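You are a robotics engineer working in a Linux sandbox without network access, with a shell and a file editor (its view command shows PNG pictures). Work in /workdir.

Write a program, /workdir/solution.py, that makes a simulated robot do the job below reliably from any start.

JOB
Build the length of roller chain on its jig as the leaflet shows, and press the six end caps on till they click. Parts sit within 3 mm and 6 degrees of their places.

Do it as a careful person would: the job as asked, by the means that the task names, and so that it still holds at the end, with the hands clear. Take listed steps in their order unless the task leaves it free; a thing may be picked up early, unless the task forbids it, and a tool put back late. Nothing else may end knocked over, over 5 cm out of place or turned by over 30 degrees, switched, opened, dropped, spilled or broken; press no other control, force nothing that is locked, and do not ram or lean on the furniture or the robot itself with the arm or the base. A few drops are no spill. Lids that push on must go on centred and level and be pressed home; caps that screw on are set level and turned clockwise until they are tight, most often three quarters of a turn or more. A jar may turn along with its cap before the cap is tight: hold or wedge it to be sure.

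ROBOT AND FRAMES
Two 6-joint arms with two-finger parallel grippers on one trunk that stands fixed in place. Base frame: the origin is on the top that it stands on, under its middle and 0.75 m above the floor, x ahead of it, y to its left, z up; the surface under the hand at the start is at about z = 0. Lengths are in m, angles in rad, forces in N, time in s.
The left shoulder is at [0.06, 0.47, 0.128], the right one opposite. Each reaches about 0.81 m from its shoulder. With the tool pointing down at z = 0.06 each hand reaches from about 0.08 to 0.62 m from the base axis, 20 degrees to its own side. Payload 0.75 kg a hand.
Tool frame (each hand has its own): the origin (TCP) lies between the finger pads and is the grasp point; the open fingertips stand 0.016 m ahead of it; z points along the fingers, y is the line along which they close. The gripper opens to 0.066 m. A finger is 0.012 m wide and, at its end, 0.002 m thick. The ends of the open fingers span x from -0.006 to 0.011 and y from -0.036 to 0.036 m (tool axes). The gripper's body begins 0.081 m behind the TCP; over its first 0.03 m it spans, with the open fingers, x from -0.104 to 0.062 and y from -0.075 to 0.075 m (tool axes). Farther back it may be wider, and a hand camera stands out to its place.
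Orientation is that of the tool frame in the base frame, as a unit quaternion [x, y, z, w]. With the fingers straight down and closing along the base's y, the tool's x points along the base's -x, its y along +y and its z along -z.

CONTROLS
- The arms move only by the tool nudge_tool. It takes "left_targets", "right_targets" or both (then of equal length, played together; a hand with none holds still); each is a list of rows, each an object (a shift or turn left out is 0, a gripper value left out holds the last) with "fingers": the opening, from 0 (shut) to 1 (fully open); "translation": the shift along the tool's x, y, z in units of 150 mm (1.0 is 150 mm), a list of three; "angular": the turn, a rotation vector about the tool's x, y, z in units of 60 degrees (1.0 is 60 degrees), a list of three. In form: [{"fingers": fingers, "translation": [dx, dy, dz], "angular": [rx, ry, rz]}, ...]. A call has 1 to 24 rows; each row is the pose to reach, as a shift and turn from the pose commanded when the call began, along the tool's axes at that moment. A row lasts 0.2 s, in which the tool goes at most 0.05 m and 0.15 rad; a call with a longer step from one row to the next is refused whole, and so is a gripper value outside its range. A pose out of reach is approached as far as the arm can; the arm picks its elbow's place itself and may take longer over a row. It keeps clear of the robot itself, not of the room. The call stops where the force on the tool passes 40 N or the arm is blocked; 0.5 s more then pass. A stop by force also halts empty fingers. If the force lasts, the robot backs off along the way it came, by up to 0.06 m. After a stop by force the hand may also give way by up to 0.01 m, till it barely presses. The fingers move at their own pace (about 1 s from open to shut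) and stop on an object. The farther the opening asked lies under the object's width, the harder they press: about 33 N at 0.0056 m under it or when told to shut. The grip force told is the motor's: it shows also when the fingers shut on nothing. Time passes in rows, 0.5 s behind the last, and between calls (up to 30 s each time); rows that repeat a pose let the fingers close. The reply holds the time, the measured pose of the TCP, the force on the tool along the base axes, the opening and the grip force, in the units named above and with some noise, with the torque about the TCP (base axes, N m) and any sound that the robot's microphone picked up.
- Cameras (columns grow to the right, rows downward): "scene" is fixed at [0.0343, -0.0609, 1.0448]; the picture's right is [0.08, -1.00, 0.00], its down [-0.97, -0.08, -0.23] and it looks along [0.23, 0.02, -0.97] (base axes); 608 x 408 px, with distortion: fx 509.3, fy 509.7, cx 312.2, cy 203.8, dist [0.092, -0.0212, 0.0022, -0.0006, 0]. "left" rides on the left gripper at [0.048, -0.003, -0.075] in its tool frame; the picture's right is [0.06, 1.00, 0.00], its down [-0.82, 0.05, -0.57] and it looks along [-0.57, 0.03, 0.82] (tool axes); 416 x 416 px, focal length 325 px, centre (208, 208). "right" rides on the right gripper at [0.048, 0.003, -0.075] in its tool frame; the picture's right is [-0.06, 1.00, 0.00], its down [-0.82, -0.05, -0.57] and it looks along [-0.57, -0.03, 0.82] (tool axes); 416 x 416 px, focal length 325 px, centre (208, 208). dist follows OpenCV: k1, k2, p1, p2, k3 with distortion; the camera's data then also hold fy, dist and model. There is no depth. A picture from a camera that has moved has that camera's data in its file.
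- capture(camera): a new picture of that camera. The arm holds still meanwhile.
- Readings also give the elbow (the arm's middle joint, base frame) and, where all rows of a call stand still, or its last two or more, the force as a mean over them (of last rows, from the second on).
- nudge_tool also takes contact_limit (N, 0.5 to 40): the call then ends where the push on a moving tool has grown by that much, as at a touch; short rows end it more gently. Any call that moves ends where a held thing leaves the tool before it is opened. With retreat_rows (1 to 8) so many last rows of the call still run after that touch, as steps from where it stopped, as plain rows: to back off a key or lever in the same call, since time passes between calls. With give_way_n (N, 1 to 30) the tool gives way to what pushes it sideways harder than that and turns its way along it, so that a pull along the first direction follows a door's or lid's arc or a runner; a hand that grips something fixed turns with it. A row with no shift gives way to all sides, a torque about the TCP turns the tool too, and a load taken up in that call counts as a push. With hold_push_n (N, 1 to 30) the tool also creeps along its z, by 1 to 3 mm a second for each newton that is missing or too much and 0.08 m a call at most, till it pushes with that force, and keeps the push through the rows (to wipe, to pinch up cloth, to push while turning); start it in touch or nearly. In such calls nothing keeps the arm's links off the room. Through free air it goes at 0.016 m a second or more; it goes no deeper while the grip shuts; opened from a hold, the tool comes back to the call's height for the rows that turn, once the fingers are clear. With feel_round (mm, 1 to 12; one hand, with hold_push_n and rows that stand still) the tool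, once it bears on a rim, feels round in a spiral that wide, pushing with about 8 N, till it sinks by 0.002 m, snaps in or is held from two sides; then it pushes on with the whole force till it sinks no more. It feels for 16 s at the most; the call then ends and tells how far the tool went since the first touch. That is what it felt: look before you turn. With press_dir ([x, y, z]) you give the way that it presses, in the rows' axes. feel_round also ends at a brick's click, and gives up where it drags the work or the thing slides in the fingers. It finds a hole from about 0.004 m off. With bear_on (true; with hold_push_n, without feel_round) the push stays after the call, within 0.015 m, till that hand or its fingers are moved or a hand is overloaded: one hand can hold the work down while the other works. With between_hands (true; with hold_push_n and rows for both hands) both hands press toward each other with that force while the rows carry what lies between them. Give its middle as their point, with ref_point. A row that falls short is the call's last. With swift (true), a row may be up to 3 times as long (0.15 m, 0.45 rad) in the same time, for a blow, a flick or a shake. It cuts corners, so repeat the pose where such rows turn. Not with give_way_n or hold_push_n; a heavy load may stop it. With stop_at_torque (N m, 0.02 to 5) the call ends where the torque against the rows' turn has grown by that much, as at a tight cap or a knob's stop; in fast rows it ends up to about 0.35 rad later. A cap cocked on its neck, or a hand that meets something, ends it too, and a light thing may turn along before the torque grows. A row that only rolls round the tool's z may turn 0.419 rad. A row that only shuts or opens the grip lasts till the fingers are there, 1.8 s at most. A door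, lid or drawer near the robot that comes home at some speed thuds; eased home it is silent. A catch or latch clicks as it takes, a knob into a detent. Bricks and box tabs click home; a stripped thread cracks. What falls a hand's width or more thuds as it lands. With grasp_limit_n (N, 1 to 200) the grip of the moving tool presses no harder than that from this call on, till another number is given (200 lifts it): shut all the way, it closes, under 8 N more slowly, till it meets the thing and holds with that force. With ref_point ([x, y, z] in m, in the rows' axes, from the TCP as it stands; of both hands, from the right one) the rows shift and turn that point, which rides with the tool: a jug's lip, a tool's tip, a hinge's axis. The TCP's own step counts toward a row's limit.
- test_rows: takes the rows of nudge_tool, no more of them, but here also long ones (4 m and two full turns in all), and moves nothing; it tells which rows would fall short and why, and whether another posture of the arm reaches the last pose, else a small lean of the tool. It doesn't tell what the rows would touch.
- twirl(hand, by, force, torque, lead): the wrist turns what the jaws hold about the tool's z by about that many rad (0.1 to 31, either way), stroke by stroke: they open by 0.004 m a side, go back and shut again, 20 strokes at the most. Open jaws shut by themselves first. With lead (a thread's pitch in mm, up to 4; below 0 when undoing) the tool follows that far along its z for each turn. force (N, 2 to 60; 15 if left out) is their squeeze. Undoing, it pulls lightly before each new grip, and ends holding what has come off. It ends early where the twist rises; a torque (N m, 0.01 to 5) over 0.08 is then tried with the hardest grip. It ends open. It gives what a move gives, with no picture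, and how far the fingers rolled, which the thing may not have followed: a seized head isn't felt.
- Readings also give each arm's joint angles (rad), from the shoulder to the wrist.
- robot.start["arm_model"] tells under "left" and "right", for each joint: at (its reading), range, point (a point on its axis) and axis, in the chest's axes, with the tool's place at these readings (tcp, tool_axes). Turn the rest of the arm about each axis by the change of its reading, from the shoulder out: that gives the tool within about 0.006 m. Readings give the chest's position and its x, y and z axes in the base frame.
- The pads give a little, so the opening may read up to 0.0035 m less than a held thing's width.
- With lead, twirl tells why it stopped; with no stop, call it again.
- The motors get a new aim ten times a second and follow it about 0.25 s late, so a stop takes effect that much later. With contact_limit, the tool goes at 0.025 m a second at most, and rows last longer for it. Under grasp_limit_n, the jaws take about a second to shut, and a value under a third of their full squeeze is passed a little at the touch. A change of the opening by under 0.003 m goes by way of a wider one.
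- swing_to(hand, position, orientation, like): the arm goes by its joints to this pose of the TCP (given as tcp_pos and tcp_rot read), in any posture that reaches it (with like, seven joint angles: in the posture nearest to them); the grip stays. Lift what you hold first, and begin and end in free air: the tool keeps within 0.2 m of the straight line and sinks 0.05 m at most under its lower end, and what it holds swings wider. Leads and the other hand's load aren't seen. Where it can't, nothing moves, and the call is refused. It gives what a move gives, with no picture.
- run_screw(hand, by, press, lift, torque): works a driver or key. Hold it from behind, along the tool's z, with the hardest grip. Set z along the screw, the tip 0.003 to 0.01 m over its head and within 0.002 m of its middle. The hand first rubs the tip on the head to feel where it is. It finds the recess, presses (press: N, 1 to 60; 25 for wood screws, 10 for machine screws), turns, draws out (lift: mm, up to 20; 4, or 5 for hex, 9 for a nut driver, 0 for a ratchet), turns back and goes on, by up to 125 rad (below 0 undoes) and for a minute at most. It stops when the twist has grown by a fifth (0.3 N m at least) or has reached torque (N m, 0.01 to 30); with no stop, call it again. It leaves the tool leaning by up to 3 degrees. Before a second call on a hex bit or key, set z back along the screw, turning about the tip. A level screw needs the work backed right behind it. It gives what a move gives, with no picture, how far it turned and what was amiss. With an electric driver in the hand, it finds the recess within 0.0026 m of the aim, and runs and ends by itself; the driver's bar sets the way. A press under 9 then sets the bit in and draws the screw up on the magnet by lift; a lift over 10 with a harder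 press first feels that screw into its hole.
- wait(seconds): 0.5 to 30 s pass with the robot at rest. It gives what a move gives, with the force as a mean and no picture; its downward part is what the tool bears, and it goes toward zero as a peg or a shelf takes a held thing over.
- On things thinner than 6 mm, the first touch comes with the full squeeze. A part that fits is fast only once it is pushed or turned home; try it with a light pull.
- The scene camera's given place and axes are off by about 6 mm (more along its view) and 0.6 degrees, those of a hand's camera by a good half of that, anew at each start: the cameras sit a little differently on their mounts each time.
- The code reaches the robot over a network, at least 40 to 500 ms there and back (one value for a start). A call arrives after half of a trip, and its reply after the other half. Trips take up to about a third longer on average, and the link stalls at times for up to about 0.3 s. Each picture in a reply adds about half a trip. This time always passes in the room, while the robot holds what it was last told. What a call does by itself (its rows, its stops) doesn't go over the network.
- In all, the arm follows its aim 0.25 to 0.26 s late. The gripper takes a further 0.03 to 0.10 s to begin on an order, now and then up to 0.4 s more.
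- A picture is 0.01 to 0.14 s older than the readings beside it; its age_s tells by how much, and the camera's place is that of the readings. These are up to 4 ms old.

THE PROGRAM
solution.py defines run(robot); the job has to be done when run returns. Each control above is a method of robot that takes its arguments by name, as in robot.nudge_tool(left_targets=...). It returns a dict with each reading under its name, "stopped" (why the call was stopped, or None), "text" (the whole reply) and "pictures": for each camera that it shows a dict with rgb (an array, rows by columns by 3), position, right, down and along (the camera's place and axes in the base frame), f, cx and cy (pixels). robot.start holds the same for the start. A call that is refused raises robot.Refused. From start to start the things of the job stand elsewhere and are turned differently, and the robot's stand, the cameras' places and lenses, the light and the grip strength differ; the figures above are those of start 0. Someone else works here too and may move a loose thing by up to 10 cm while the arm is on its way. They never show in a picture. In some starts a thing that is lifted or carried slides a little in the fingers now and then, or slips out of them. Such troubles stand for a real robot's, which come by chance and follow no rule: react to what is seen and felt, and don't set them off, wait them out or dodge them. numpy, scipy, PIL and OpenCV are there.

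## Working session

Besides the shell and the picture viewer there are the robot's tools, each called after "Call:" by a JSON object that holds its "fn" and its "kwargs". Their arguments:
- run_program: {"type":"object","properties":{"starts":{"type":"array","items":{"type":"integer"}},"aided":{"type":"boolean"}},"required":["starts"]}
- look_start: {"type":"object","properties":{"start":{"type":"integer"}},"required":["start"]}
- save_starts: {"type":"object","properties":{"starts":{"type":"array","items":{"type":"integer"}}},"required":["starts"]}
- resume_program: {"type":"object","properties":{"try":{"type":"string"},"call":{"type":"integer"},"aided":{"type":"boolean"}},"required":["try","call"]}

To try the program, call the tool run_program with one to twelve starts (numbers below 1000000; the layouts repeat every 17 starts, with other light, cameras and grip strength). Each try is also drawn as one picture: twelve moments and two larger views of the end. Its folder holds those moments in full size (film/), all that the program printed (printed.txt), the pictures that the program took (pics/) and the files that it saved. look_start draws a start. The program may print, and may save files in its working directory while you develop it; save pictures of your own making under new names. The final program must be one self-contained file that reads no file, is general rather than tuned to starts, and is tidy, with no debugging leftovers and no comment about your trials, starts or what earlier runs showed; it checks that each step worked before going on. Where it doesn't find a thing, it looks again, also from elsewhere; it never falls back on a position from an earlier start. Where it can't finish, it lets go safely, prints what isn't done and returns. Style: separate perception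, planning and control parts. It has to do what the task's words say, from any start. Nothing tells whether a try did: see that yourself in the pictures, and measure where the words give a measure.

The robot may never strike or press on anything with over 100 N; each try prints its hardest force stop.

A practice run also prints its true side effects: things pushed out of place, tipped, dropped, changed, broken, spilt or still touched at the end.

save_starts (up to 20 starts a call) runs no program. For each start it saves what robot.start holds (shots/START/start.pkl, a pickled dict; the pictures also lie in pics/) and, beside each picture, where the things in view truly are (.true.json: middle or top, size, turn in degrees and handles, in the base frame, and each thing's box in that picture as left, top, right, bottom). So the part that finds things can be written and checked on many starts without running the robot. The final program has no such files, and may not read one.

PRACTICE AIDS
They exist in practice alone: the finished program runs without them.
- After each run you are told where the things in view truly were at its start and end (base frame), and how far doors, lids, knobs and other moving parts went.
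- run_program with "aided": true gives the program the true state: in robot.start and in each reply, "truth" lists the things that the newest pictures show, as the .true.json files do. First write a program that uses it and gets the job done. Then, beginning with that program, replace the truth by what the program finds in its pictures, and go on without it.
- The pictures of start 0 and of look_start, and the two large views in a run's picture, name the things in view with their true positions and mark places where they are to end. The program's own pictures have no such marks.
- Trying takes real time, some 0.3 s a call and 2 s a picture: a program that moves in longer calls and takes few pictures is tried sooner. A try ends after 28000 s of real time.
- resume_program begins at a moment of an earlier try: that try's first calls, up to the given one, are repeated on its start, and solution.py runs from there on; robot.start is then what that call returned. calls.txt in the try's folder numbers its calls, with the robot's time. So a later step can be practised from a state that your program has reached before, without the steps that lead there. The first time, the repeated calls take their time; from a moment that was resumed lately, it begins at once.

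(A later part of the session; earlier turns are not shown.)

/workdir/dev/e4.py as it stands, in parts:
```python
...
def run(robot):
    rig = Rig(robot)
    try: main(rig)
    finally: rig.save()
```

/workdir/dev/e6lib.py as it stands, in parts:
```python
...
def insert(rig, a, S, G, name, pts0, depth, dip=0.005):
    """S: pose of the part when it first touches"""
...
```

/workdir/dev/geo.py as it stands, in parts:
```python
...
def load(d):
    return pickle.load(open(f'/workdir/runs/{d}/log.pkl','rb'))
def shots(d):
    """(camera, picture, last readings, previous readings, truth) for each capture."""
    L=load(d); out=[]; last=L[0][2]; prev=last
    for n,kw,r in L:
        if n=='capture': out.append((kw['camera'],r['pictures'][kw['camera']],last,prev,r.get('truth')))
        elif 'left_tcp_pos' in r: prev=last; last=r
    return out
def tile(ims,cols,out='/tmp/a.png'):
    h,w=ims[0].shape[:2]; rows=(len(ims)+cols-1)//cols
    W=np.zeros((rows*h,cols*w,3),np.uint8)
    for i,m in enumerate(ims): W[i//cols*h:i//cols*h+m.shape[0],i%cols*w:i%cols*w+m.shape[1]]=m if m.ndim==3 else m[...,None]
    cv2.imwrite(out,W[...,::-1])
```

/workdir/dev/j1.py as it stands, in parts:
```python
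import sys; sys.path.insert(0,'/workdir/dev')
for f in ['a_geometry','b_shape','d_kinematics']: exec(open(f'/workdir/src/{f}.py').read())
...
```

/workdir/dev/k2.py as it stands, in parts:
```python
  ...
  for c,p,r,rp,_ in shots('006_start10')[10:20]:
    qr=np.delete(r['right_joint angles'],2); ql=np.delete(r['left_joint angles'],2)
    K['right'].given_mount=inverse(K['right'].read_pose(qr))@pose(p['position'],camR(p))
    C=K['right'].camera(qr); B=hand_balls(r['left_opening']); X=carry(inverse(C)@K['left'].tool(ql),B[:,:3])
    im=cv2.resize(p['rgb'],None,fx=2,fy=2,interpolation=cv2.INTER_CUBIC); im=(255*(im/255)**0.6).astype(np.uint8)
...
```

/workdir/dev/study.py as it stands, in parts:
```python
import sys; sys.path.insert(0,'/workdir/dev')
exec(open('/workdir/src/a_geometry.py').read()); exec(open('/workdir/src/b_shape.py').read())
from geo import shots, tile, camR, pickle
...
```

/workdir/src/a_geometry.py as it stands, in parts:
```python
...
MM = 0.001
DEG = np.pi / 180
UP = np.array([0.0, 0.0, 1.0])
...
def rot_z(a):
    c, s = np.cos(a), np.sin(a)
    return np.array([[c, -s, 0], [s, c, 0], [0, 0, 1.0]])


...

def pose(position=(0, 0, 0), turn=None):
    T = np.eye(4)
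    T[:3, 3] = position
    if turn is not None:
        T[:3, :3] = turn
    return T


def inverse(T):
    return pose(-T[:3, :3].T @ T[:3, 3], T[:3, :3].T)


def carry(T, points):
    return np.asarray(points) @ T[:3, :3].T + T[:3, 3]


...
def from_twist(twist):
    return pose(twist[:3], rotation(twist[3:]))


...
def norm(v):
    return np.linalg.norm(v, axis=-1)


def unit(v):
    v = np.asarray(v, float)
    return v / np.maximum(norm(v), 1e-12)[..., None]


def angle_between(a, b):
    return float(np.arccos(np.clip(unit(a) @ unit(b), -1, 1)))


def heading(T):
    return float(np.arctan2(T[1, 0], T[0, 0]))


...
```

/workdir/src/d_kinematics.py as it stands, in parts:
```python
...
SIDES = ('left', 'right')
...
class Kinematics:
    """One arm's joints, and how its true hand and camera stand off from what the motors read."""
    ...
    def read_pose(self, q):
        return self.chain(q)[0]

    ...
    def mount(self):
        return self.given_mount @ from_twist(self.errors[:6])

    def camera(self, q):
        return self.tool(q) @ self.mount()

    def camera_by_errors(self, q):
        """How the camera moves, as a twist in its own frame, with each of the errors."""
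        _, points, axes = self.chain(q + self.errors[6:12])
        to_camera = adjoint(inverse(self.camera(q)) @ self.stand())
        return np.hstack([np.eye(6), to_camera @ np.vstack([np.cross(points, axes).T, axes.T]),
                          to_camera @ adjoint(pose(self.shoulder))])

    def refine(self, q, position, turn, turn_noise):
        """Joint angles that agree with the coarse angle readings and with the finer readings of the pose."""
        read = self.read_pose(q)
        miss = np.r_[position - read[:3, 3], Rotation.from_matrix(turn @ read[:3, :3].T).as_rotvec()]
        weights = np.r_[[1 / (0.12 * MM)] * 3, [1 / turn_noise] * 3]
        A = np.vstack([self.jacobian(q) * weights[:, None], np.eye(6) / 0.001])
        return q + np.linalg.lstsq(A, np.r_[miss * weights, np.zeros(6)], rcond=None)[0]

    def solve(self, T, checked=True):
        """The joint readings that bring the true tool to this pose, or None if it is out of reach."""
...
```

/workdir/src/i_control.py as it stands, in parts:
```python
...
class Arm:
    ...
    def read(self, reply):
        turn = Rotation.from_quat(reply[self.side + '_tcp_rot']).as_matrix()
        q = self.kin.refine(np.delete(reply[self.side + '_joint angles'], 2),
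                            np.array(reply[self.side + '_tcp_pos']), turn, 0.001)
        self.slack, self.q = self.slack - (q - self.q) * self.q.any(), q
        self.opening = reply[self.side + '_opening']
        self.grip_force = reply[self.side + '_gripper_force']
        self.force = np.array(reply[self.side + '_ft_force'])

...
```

View /tmp/a.png

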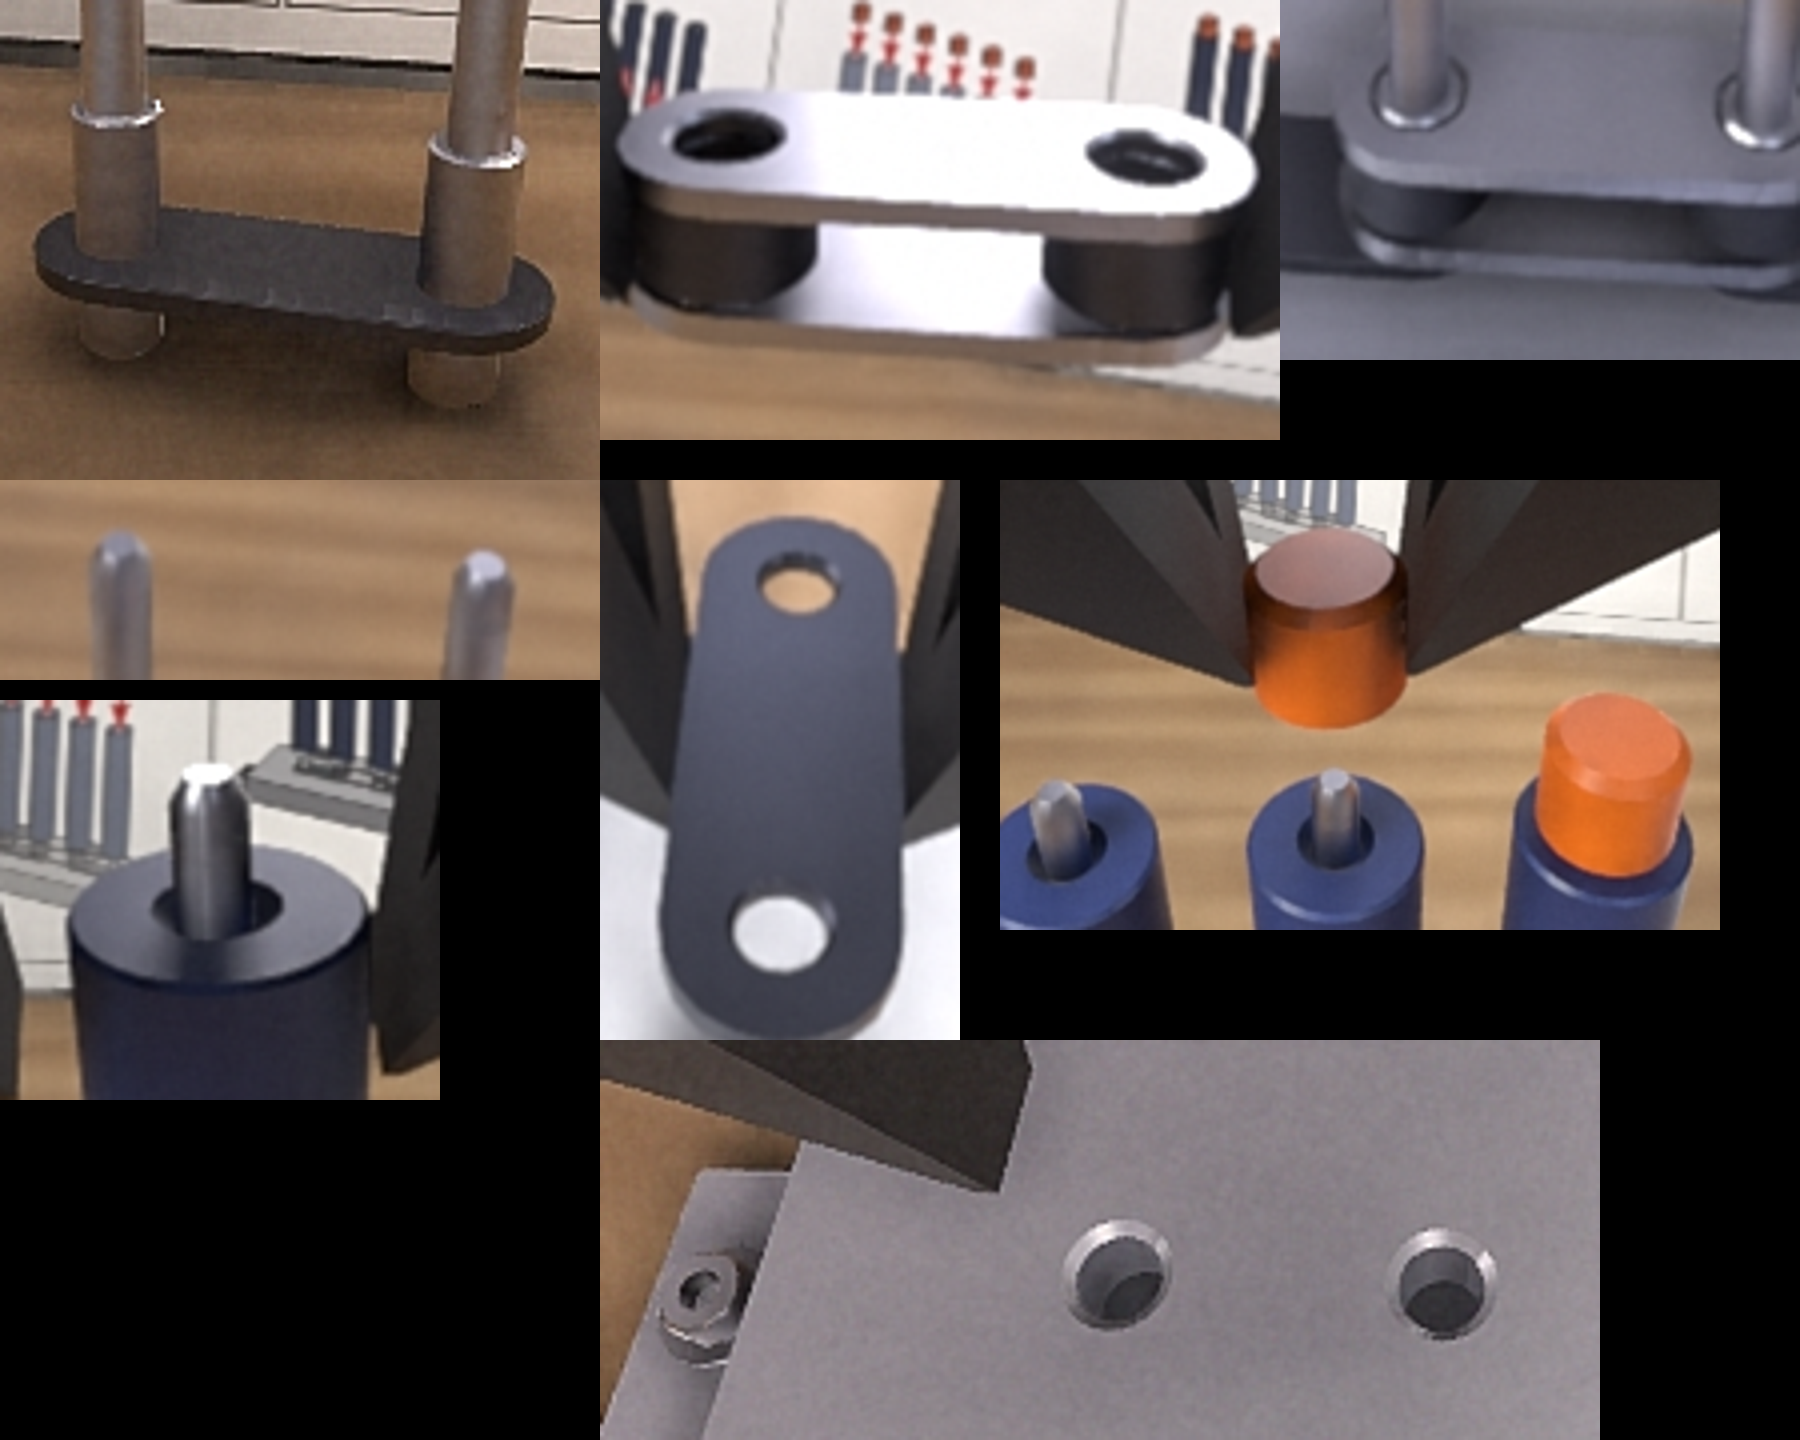

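```bash
cd /workdir; cat > src/b_shape.py <<'E'


# ======================================================================================================
# Models of the things. They are drawn up in millimetres, with z up from their feet and x along their length.
# ======================================================================================================

class Shape:
    """A rigid thing made of upright cylinders and boxes, with the edges that a picture shows of it."""

    def __init__(self, name):
        self.name = name
        self.cylinders = np.zeros((0, 5))       # x, y, radius, bottom, top
        self.boxes = np.zeros((0, 6))           # x, y, half length, half width, bottom, top
        self.rods = np.zeros((0, 6))            # where outlines are sampled: x, y, radius, z, slope, weight
        self.rims = np.zeros((0, 15))           # point, tangent, both faces' normals, hole, dark hole, weight

    def add_rim(self, points, tangents, face, other_face, weight, hole=False, dark=False):
        columns = np.broadcast_arrays(points * MM, tangents, face, other_face, np.array([hole, dark, weight], float))
        self.rims = np.vstack([self.rims, np.hstack(columns)])

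    def add_line(self, a, b, face, other_face, count, weight=1.0):
        a, b = np.array(a, float), np.array(b, float)
        self.add_rim(a + (np.arange(count)[:, None] + 0.5) / count * (b - a), unit(b - a), face, other_face, weight)

    def add_arc(self, x, y, z, radius, up, count, start=0.0, sweep=2 * np.pi, weight=1.0):
        out = circle(start + sweep * (np.arange(count) + 0.5) / count)
        self.add_rim([x, y, z] + radius * out, np.cross(UP, out), up * UP, out, weight)

    def add_hole(self, x, y, z, radius, up, count, dark=True, weight=1.0):
        out = circle(2 * np.pi * (np.arange(count) + 0.5) / count)
        self.add_rim([x, y, z] + radius * out, np.cross(UP, out), up * UP, up * UP, weight, True, dark)

    def add_rod(self, x, y, radius, bottom, top, count, top_radius=None, weight=1.0):
        """A cylinder or cone, of which the outline is seen."""
        top_radius = radius if top_radius is None else top_radius
        share = (np.arange(count) + 0.5) / count
        sizes = np.broadcast_arrays(x, y, radius + share * (top_radius - radius), bottom + share * (top - bottom))
        rest = np.tile([(top_radius - radius) / (top - bottom), weight], (count, 1))
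        self.rods = np.vstack([self.rods, np.hstack([np.column_stack(sizes) * MM, rest])])
        self.cylinders = np.vstack([self.cylinders, np.array([x, y, min(radius, top_radius), bottom, top]) * MM])

    def add_block(self, x, y, length, width, bottom, top, spacing=None, weight=1.0):
        """A box; with a spacing, the edges of its top are sampled."""
        self.boxes = np.vstack([self.boxes, np.array([x, y, length / 2, width / 2, bottom, top]) * MM])
        corners = np.array([[1, -1, 0], [1, 1, 0], [-1, 1, 0], [-1, -1, 0]]) * [length / 2, width / 2, 0] + [x, y, top]
        for a, b in zip(corners, np.roll(corners, -1, 0)) if spacing else ():
            self.add_line(a, b, UP, unit(np.cross(b - a, UP)), max(round(norm(b - a) / spacing), 1), weight)

    def add_link_plate(self, radius, bottom, top, weights=(1.0, 1.0)):
        self.add_block(0, 0, 2 * PIN_X, 2 * radius, bottom, top)
        for side in (1, -1):
            self.add_rod(side * PIN_X, 0, radius, bottom, top, 0)
            for z, up, weight in zip((bottom, top), (-1, 1), weights):
                self.add_arc(side * PIN_X, 0, z, radius, up, 10, -side * np.pi / 2, np.pi, weight)
                self.add_line([-PIN_X, side * radius, z], [PIN_X, side * radius, z], up * UP,
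                              np.array([0.0, side, 0]), 10, weight)

    def finish(self):
        """Works out the bounds."""
        x, y, radius, bottom, top = self.cylinders.T
        boxes = np.vstack([self.boxes, np.column_stack([x, y, radius, radius, bottom, top])])
        self.low = np.r_[(boxes[:, :2] - boxes[:, 2:4]).min(0), boxes[:, 4].min()]
        self.high = np.r_[(boxes[:, :2] + boxes[:, 2:4]).max(0), boxes[:, 5].max()]
        self.middle, self.radius = (self.low + self.high) / 2, norm(self.high - self.low) / 2
        self.corners = np.array(list(itertools.product(*zip(self.low, self.high))))
        return self

    def edges(self, eye):
        """The edges seen from this place: points, tangents, which of them ring a dark hole, and weights."""
        rims = self.rims
        sight = unit(eye - rims[:, :3])
        facing = np.maximum((sight * rims[:, 6:9]).sum(1), (sight * rims[:, 9:12]).sum(1)) > 0.1
        parts = [np.hstack([rims[:, :6], rims[:, 12:]])[facing]]
        x, y, radius, z, slope, weight = self.rods.T
        cosine = (radius + slope * (eye[2] - z)) / np.maximum(np.hypot(eye[0] - x, eye[1] - y), 1e-9)
        for side in (1, -1):
            out = circle(np.arctan2(eye[1] - y, eye[0] - x) + side * np.arccos(np.clip(cosine, -1, 1)))
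            rows = np.column_stack([np.column_stack([x, y, z]) + radius[:, None] * out, slope[:, None] * out + UP,
                                    0 * z, 0 * z, weight])
            parts.append(rows[np.abs(cosine) < 0.9])
        rows = np.vstack(parts)
        mouths = rows[:, :3] + rows[:, 6:7] * np.sign(eye[2] - rows[:, 2:3]) * UP * 1.2 * MM
        rows = rows[~self.hides(mouths, eye, -0.1 * MM)]
        return rows[:, :3], rows[:, 3:6], rows[:, 7] > 0, rows[:, 8]

    def hides(self, points, eye, margin):
        """Which points the thing, grown by the margin, hides from the eye."""
        ray = eye - points
        ray = np.where(np.abs(ray) < 1e-9, 1e-9, ray)[:, None, :]
        points = points[:, None, :]
        hidden = np.zeros(len(points), bool)
        if len(self.cylinders):
            x, y, radius, bottom, top = self.cylinders.T
            t0, t1 = (bottom - margin - points[..., 2]) / ray[..., 2], (top + margin - points[..., 2]) / ray[..., 2]
            first, last = np.maximum(np.minimum(t0, t1), 0), np.minimum(np.maximum(t0, t1), 1)
            dx, dy = points[..., 0] - x, points[..., 1] - y
            t = np.clip(-(dx * ray[..., 0] + dy * ray[..., 1]) / (ray[..., :2] ** 2).sum(-1), first, last)
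            hidden |= ((first < last) & (np.hypot(dx + t * ray[..., 0], dy + t * ray[..., 1]) < radius + margin)).any(1)
        if len(self.boxes):
            x, y, a, b, bottom, top = self.boxes.T
            t0 = (np.column_stack([x - a, y - b, bottom]) - margin - points) / ray
            t1 = (np.column_stack([x + a, y + b, top]) + margin - points) / ray
            first, last = np.maximum(np.minimum(t0, t1).max(-1), 0), np.minimum(np.maximum(t0, t1).min(-1), 1)
            hidden |= (first < last).any(1)
        return hidden

    def distance(self, points):
        """How far each point is from the thing; below zero inside it."""
        px, py, pz = points.T[:, :, None]
        x, y, radius, bottom, top = self.cylinders.T
        round_gaps = np.stack([np.hypot(px - x, py - y) - radius, np.maximum(bottom - pz, pz - top)], -1)
        x, y, a, b, bottom, top = self.boxes.T
        box_gaps = np.stack([np.abs(px - x) - a, np.abs(py - y) - b, np.maximum(bottom - pz, pz - top)], -1)
        return np.hstack([norm(np.maximum(g, 0)) + np.minimum(g.max(-1), 0) for g in (round_gaps, box_gaps)]).min(1)
E
cat > src/c_models.py <<'E'


PIN_X = 31.75 / 2


def pin_link_shape(foot=3.7, plate=7.8, pb=9.0, pt=11.0, collar=3.7, ct=25.0, pin=2.75, tip=1.75, top=145.0):
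    shape = Shape('pin link')
    shape.add_link_plate(plate, pb, pt)
    for x in (PIN_X, -PIN_X):
        shape.add_rod(x, 0, foot, 0, pb, 2, weight=0.5)
        shape.add_arc(x, 0, 0, foot, -1, 6, weight=0.5)
        shape.add_rod(x, 0, collar, pt, ct, 3, weight=0.5)
        shape.add_rod(x, 0, pin, ct, top - 2, 16, weight=0.7)
        shape.add_rod(x, 0, pin, top - 2, top, 0, tip)
        shape.add_arc(x, 0, top, tip, 1, 6, weight=0.5)
    return shape.finish()


def inner_link_shape(plate=7.8, thick=2.0, top=14.0, bush=7.4, hole=4.2, sink=0.6):
    shape = Shape('inner link')
    shape.add_link_plate(plate, 0, thick, (1.0, 0.5))
    shape.add_link_plate(plate, top - thick, top, (0.5, 1.0))
    for x in (PIN_X, -PIN_X):
        shape.add_rod(x, 0, bush, thick, top - thick, 3)
        shape.add_hole(x, 0, top - sink, hole, 1, 10)
        shape.add_hole(x, 0, sink, hole, -1, 10)
    return shape.finish()


def outer_plate_shape(plate=7.8, top=2.0, hole=3.2, sink=1.0):
    shape = Shape('outer plate')
    shape.add_link_plate(plate, 0, top)
    for x in (PIN_X, -PIN_X):
        shape.add_hole(x, 0, top - sink, hole, 1, 10, dark=False)
        shape.add_hole(x, 0, sink, hole, -1, 10, dark=False)
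    return shape.finish()


def roller_shape(radius=10.0, top=108.0, hole=4.25, rim=0.3):
    shape = Shape('roller')
    shape.add_rod(0, 0, radius, 0, top, 24)
    for z, up in ((0, -1), (top, 1)):
        shape.add_arc(0, 0, z - up * rim, radius, up, 24)
        shape.add_hole(0, 0, z, hole, up, 12)
    return shape.finish()


def end_cap_shape(radius=8.0, shoulder=12.5, top=14.0, flat=6.5, hole=3.0):
    shape = Shape('end cap')
    shape.add_rod(0, 0, radius, 0, shoulder, 5)
    shape.add_rod(0, 0, radius, shoulder, top, 0, flat)
    shape.add_arc(0, 0, 0, radius, -1, 24)
    shape.add_arc(0, 0, shoulder, radius, 1, 20, weight=0.6)
    shape.add_arc(0, 0, top, flat, 1, 20, weight=0.6)
    shape.add_hole(0, 0, 0, hole, -1, 10)
    return shape.finish()


def jig_shape(length=230.0, width=60.3, top=21.0, hole=4.1, sink=1.0):
    shape = Shape('jig')
    shape.add_block(0, 0, length, width, 0, top, 6)
    shape.add_block(0, 0, 266, 30, 0, 9)
    for i in range(6):
        shape.add_hole((2 * i - 5) * PIN_X, 0, top - sink, hole, 1, 12)
    return shape.finish()


def plate_tray_shape(length=230.0, width=180.0, top=16.0, hy=55.0, ry=-55.0, rl=205.0, rw=9.0, rt=24.0):
    shape = Shape('plate tray')
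    shape.add_block(0, 0, length, width, 0, top, 8)
    shape.add_block(0, ry, rl, rw, top, rt, 12, 0.3)
    for x in (-70, 0, 70):
        for side in (1, -1):
            shape.add_hole(x + side * PIN_X, hy, top - 1, 4.1, 1, 8)
    return shape.finish()


def roller_tray_shape(length=211.0, width=210.0, top=16.0):
    shape = Shape('roller tray')
    shape.add_block(0, 0, length, width, 0, top, 8)
    return shape.finish()


PIN_LINK, INNER_LINK, OUTER_PLATE = pin_link_shape(), inner_link_shape(), outer_plate_shape()
ROLLER, END_CAP = roller_shape(), end_cap_shape()
JIG, PLATE_TRAY, ROLLER_TRAY = jig_shape(), plate_tray_shape(), roller_tray_shape()


class Thing:
    """A shape at a pose."""

    def __init__(self, shape, T):
        self.shape, self.pose = shape, T

    @property
    def middle(self):
        return carry(self.pose, self.shape.middle)

    def distance(self, points):
        return self.shape.distance(carry(inverse(self.pose), points))

    def hides(self, points, eye, margin):
        ray = eye - points
        along = np.clip(((self.middle - points) * ray).sum(1) / (ray * ray).sum(1), 0, 1)
        hidden = norm(points + along[:, None] * ray - self.middle) < self.shape.radius + max(margin, 0)
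        if hidden.any():
            to_own = inverse(self.pose)
            hidden[hidden] = self.shape.hides(carry(to_own, points[hidden]), carry(to_own, eye), margin)
        return hidden
E
cat > src/e_vision.py <<'E'


# ======================================================================================================
# Perception: pictures, and fitting the models to their edges
# ======================================================================================================

COLOUR_MIX = np.array([[1 / 3, 1 / 3, 1 / 3], [0.9, 0, -0.9], [-0.5, 1, -0.5]], np.float32)
FINGER_OUTLINE = np.array([[7.6, 0, 16.6], [-2, 0, 16.6], [7.9, 1.8, 16], [-19, 4.7, -30], [-31, 8, -62],
                           [16.2, 19.7, -25], [22, 33, -55], [-30, 70, -62], [20, 70, -62]]) * MM


class View:
    """A hand camera's picture, with the joint angles that it was taken at."""

    def __init__(self, picture, kinematics, q, opening):
        self.kin, self.q = kinematics, q
        self.focal, self.centre = picture['f'], np.array([picture['cx'], picture['cy']]) - 0.5
        self.rgb = cv2.GaussianBlur(np.ascontiguousarray(picture['rgb'], np.uint8), (0, 0), 0.6)
        self.fields = {}
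        self.place(np.zeros(6))
        self.free = np.zeros(self.rgb.shape[:2], np.uint8)
        self.free[3:-3, 3:-3] = 1
        for side in (1, -1):
            corners = self.project(carry(self.tool, (FINGER_OUTLINE + [0, opening / 2, 0]) * [1, side, 1]))
            cv2.fillConvexPoly(self.free, cv2.convexHull(np.round(corners).astype(np.int32)), 0)
        self.free = cv2.erode(self.free, np.ones((5, 5), np.uint8))

    def place(self, nudge):
        """Puts the camera where the arm holds it, but for a small twist."""
        self.nudge = nudge
        self.pose = self.kin.camera(self.q) @ from_twist(nudge)
        self.tool = self.pose @ inverse(self.kin.mount())
        self.eye = self.pose[:3, 3]

    def project(self, points):
        local = (points - self.eye) @ self.pose[:3, :3]
        return np.where(local[..., 2:] > 0.005, local[..., :2] / np.maximum(local[..., 2:], 0.005) * self.focal, 1e4) \
            + self.centre

    def pick(self, image, pixels):
        """The image's values at the nearest pixels."""
        last = np.array(image.shape[1::-1]) - 1
        pixels = np.clip(pixels + 0.5, 0, last).astype(int)
        return image[pixels[..., 1], pixels[..., 0]]

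    def colours(self, pixels):
        flat = pixels.reshape(len(pixels), -1, 2).astype(np.float32)
        return cv2.remap(self.rgb, flat, None, cv2.INTER_LINEAR, borderMode=cv2.BORDER_REPLICATE) \
            .reshape(pixels.shape[:-1] + (3,)).astype(np.float32)

    def shows(self, points, scenery=(), margin=0.0):
        seen = self.pick(self.free, self.project(points)) > 0
        for thing in scenery:
            if seen.any():
                seen[seen] = ~thing.hides(points[seen], self.eye, margin)
        return seen

    def edges(self, thing, scenery=()):
        """The thing's edges that are in sight: points (in its frame), their normals in the picture, which of them
        ring a dark hole (the normal points out of it), and weights."""
        points, tangents, dark, weights = thing.shape.edges(carry(inverse(thing.pose), self.eye))
        seen = self.shows(carry(thing.pose, points), [other for other in scenery if other is not thing], -0.15 * MM)
        points, tangents = points[seen], tangents[seen]
        at, along, out = self.project(carry(thing.pose, points + 0.1 * MM * np.array(
            [0 * tangents, tangents, np.cross(tangents, UP)])))
        normals = unit(along - at)[:, ::-1] * [1, -1]
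        normals *= np.where(((out - at) * normals).sum(1) < 0, -1, 1)[:, None]
        return points, normals, dark[seen], weights[seen]

    def match(self, pixels, normals, dark, reach):
        """How far along each normal the picture has an edge, and how clear that is."""
        offsets = np.arange(-np.ceil(2 * reach) - 2, np.ceil(2 * reach) + 3) / 2
        sideways = np.array([-0.8, 0, 0.8])[:, None] * (normals[:, ::-1] * [1, -1])[:, None, None]
        profile = self.colours(pixels[:, None, None] + offsets[:, None, None] * normals[:, None, None] + sideways)
        steps = (profile[:, 2:] - profile[:, :-2]).mean(2) @ COLOUR_MIX.T
        strength = np.where(dark[:, None], np.maximum(steps[..., 0], 0), norm(steps))
        before, here, after, offsets = strength[:, :-2], strength[:, 1:-1], strength[:, 2:], offsets[2:-2]
        merit = (here >= before) * (here > after) * np.sqrt(here) * np.exp(-(offsets / reach) ** 2)
        best = np.arange(len(merit)), merit.argmax(1)
        a, b, c = before[best], here[best], after[best]
        fine = np.clip(0.25 * (a - c) / np.minimum(a - 2 * b + c, -1e-6), -0.25, 0.25)
        return offsets[best[1]] + fine, (merit[best] > 0) * np.clip((b - 3) / 7, 0, 1)

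    def field(self, blur):
        """The picture's edges as complex numbers: twice their direction, and a size of up to one."""
        if blur not in self.fields:
            mixed = cv2.GaussianBlur(self.rgb.astype(np.float32) @ COLOUR_MIX.T, (0, 0), 0.6)
            gx, gy = (cv2.Sobel(mixed, -1, dx, 1 - dx, scale=1 / 8) for dx in (1, 0))
            sums = np.dstack([(gx * gx - gy * gy).sum(2), (2 * gx * gy).sum(2), (gx * gx + gy * gy).sum(2)])
            field = sums[..., :2] / (sums[..., 2:] + 4.0 ** 2) * self.free[..., None]
            self.fields[blur] = (127 * cv2.GaussianBlur(field, (0, 0), blur)).astype(np.int8)
        return self.fields[blur]

    def agreement(self, pixels, normals, blur):
        """How well the picture has edges with these normals at these pixels, from -1 to 1."""
        doubled = np.stack([normals[:, 0] ** 2 - normals[:, 1] ** 2, 2 * normals[:, 0] * normals[:, 1]], -1)
        found = self.pick(self.field(blur), pixels)
        return (found[..., 0] * doubled[:, 0] + found[..., 1] * doubled[:, 1]) / 127


class Guess:
    """A thing that is thought to lie where it is now, but for a twist about a frame with a given spread."""

    def __init__(self, thing, spread, frame=None):
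        self.thing, self.spread = thing, np.array(spread, float)
        self.frame = pose(thing.middle) if frame is None else frame
        self.local = inverse(self.frame) @ thing.pose
        self.twist = np.zeros(6)

    def place(self, twist):
        self.twist = twist
        self.thing.pose = self.frame @ from_twist(twist) @ self.local

    def slopes(self, points, gradients):
        """Takes gradients by the points' places to gradients by the twist."""
        axes, pivot = self.frame[:3, :3], carry(self.frame, self.twist[:3])
        return np.hstack([gradients @ axes, np.cross(points - pivot, gradients) @ axes])


STEADY = np.array([0.25 * MM, 0.25 * MM, 0.5 * MM, 0.0008, 0.0008, 0.0008])


def fit(views, guesses, reaches, scenery=(), wobble=None, arms=()):
    """Moves the guessed things till their edges lie on the pictures' edges, which are sought within each of the
    reaches (in pixels) in turn. With a wobble, each camera may move by so much too; with arms, their errors are
    fitted as well."""
    spreads = [guess.spread for guess in guesses] + [kin.SPREAD for kin in arms] \
        + ([] if wobble is None else [wobble] * len(views))
    slots = np.split(np.arange(sum(map(len, spreads))), np.cumsum([len(s) for s in spreads])[:-1])
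    spread = np.concatenate(spreads)
    arm_slots, view_slots = dict(zip(arms, slots[len(guesses):])), slots[len(guesses) + len(arms):]
    for reach in reaches:
        sightings = []
        for (v, view), (g, guess) in itertools.product(enumerate(views), enumerate(guesses)):
            points, normals, dark, weights = view.edges(guess.thing, scenery)
            if len(points) > 3:
                pixels = view.project(carry(guess.thing.pose, points))
                offsets, clear = view.match(pixels, normals, dark, reach)
                sightings.append((v, g, points, normals, (pixels * normals).sum(1) + offsets, weights * clear))
        for scale in (0.6 * reach, 0.4 * reach, 0.3 * reach):
            state = np.concatenate([guess.twist for guess in guesses] + [kin.errors for kin in arms]
                                   + [view.nudge for view in views if wobble is not None])
            H, b = np.zeros((len(state), len(state))), np.zeros(len(state))
            for v, g, points, normals, found, weights in sightings:
                view, points = views[v], carry(guesses[g].thing.pose, points)
                local = (points - view.eye) @ view.pose[:3, :3]
                misses = found - (view.project(points) * normals).sum(1)
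                by_local = np.column_stack([normals, -(normals * local[:, :2]).sum(1) / local[:, 2]]) \
                    * view.focal / local[:, 2:]
                by_camera = np.hstack([-by_local, np.cross(by_local, local)])
                columns = [(slots[g], guesses[g].slopes(points, by_local @ view.pose[:3, :3].T))]
                if view.kin in arm_slots:
                    columns.append((arm_slots[view.kin], by_camera @ view.kin.camera_by_errors(view.q)))
                if wobble is not None:
                    columns.append((view_slots[v], by_camera))
                where, J = np.concatenate([c[0] for c in columns]), np.hstack([c[1] for c in columns])
                weighted = J.T * weights / (1 + (misses / scale) ** 2) ** 2 / max(scale, 0.6) ** 2
                H[np.ix_(where, where)] += weighted @ J
                b[where] += weighted @ misses
            state = state + spread * np.linalg.solve(H * np.outer(spread, spread) + np.eye(len(state)),
                                                     b * spread - state / np.maximum(spread, 1e-12))
            for guess, slot in zip(guesses, slots):
                guess.place(state[slot])
            for kin, slot in arm_slots.items():
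                kin.errors = state[slot]
            for v, view in enumerate(views):
                view.place(view.nudge if wobble is None else state[view_slots[v]])


def support(views, thing, scenery=()):
    """The share of the thing's edges in sight that the pictures bear out, and how much of them is in sight."""
    total = count = 0.0
    for view in views:
        points, normals, dark, weights = view.edges(thing, scenery)
        total += weights @ view.agreement(view.project(carry(thing.pose, points)), normals, 0.5)
        count += weights.sum()
    return total / max(count, 1.0), count
E
python3 - <<'E'
import re
p='/workdir/src/a_geometry.py'; s=open(p).read()
s=s.replace('''def angle_between(a, b):''','''def circle(angles):
    return np.stack([np.cos(angles), np.sin(angles), 0 * angles], -1)


def angle_between(a, b):''')
open(p,'w').write(s)
E
cat > dev/lib.py <<'E'
"""Loads the sources into this namespace, plus helpers for logs."""
import sys, glob, pickle, time, os
sys.path.insert(0,'/workdir/dev')
for _f in sorted(glob.glob('/workdir/src/*.py')): exec(compile(open(_f).read(),_f,'exec'))
from geo import tile
np.set_printoptions(suppress=True,linewidth=200,precision=2)
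CAL10 = dict(left=[2.9,-0.5,-1.3,1.4,0.5,0.7, -0.8,1.4,5.4,10.7,7.5,-3.5, 5.3,1.3,2.3,2.5,-5.5,0.1],
           right=[-2.7,1.3,0,0.5,-1.6,0.5, 10.6,-12.5,-2.5,-49.7,25.4,16.5, 2.3,1.9,1.2,-4.4,13.0,0.9])
def cam_pose(p):
    return pose(p['position'],Rotation.from_matrix(np.array([p['right'],p['down'],p['along']]).T).as_matrix())
def read_q(kin,r):
    s=kin.side
    return kin.refine(np.delete(r[s+'_joint angles'],2),np.array(r[s+'_tcp_pos']),Rotation.from_quat(r[s+'_tcp_rot']).as_matrix(),0.001)
def old_views(run,kins=None):
    L=pickle.load(open(f'/workdir/runs/{run}/log.pkl','rb'))
    if kins is None:
        kins={s:Kinematics(s,[0.06,y,0.128]) for s,y in zip(SIDES,(0.47,-0.47))}
        st=L[0][2] if 'left' in L[0][2].get('pictures',{}) else pickle.load(open('/workdir/shots/%s/start.pkl'%run.split('start')[1],'rb'))
        for s,k in kins.items(): k.given_mount=inverse(k.read_pose(read_q(k,st)))@cam_pose(st['pictures'][s])
    out=[]; last=L[0][2]
    for i,(n,kw,r) in enumerate(L):
        if n=='capture':
            s=kw['camera']
            if s=='scene': continue
            k=kins[s]; p=r['pictures'][s]; T=cam_pose(p)@inverse(k.given_mount)
            v=View(p,k,k.refine(read_q(k,last),T[:3,3],T[:3,:3],0.0001),last[s+'_opening']); v.truth=r.get('truth'); v.n=i; v.opening=last[s+'_opening']; v.raw=p['rgb']; out.append(v)
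        elif 'left_tcp_pos' in r: last=r
    return kins,out
def draw(v,things,k=1,scenery=None,mask=False,crop=None,label=None):
    im=cv2.resize(getattr(v,'raw',v.rgb),None,fx=k,fy=k,interpolation=cv2.INTER_CUBIC)
    if mask:
        m=cv2.resize(v.free,None,fx=k,fy=k,interpolation=cv2.INTER_NEAREST); im[cv2.morphologyEx(m,cv2.MORPH_GRADIENT,np.ones((2,2),np.uint8))>0]=(255,0,0)
    for t in things:
        for u in v.project(carry(t.pose,v.edges(t,things if scenery is None else scenery)[0])): cv2.circle(im,tuple(np.round(((u+0.5)*k-0.5)*16).astype(int)),8 if k<2 else 14,(0,255,0),-1,cv2.LINE_AA,4)
    if crop is not None:
        c=np.clip((v.project(np.array(crop[0]))*k).astype(int),crop[1]//2,416*k-crop[1]//2); h=crop[1]//2
        im=im[c[1]-h:c[1]+h,c[0]-h:c[0]+h]
    im=np.ascontiguousarray(im[::-1,::-1])
    cv2.putText(im,str(getattr(v,'n','')) if label is None else label,(3,14),0,0.5,(255,0,0),1)
    return im
E
cat > dev/t1.py <<'E'
from lib import *
kins,V=old_views('005_start10')
for s in SIDES: kins[s].errors=np.array(CAL10[s])*MM
for v in V: v.place(np.zeros(6))
jig=Thing(JIG,pose([0.2612,0.0495,0],rot_z(-90.2*DEG)))
t=time.time()
fit(V,[Guess(jig,[.01,.01,0,0,0,.05])],[5,3,2,1.5,1.5],wobble=STEADY,arms=list(kins.values()))
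print(time.time()-t)
for s in SIDES: print(kins[s].errors*1000)
print(jig.pose[:3,3]*1000,heading(jig.pose)/DEG,np.std([v.nudge for v in V],0)*1000)
print(np.array([support([v],jig)[0] for v in V]))
pickle.dump((kins,jig),open('/tmp/cal10.pkl','wb'))
_,W=old_views('014_start10',kins); _,W2=old_views('010_start10',kins);_,W3=old_views('013_start10',kins)
tile([draw(v,[jig],1,mask=True) for v in V[::17]+W[30:50:5]+W2[3:20:4][:4]+W3[1:12:3]],4)
E
cd dev; python3 t1.py
```

```text
1.4370331764221191
[ 3.07 -0.55 -1.87  0.55  0.73  0.22 -1.59  3.24  7.09  9.63  7.6  -9.05  0.77 -0.55  1.08 -2.31 -4.77  0.45]
[ -2.86   1.35   0.12   0.54  -1.06   0.39  11.72 -14.64  -2.05 -49.07  25.56   9.77  -0.36   0.65  -1.82  -3.11   7.33   3.33]
[257.02  48.97   0.  ] -90.09177401462028 [0.06 0.07 0.21 0.24 0.2  0.12]
[0.92 0.89 0.88 0.88 0.9  0.84 0.91 0.83 0.86 0.91 0.86 0.9  0.9  0.87 0.89 0.89 0.89 0.9  0.86 0.9  0.84 0.88 0.9  0.89 0.77 0.84 0.87 0.89 0.89 0.79 0.87 0.88 0.87 0.87 0.8  0.93 0.91 0.92 0.95
 0.9  0.92 0.87 0.94 0.9  0.92 0.94 0.93 0.92 0.94 0.93 0.92 0.93 0.95 0.94 0.94 0.94 0.91 0.93 0.93 0.83 0.93 0.96 0.91 0.9  0.9  0.9  0.93 0.91]
```

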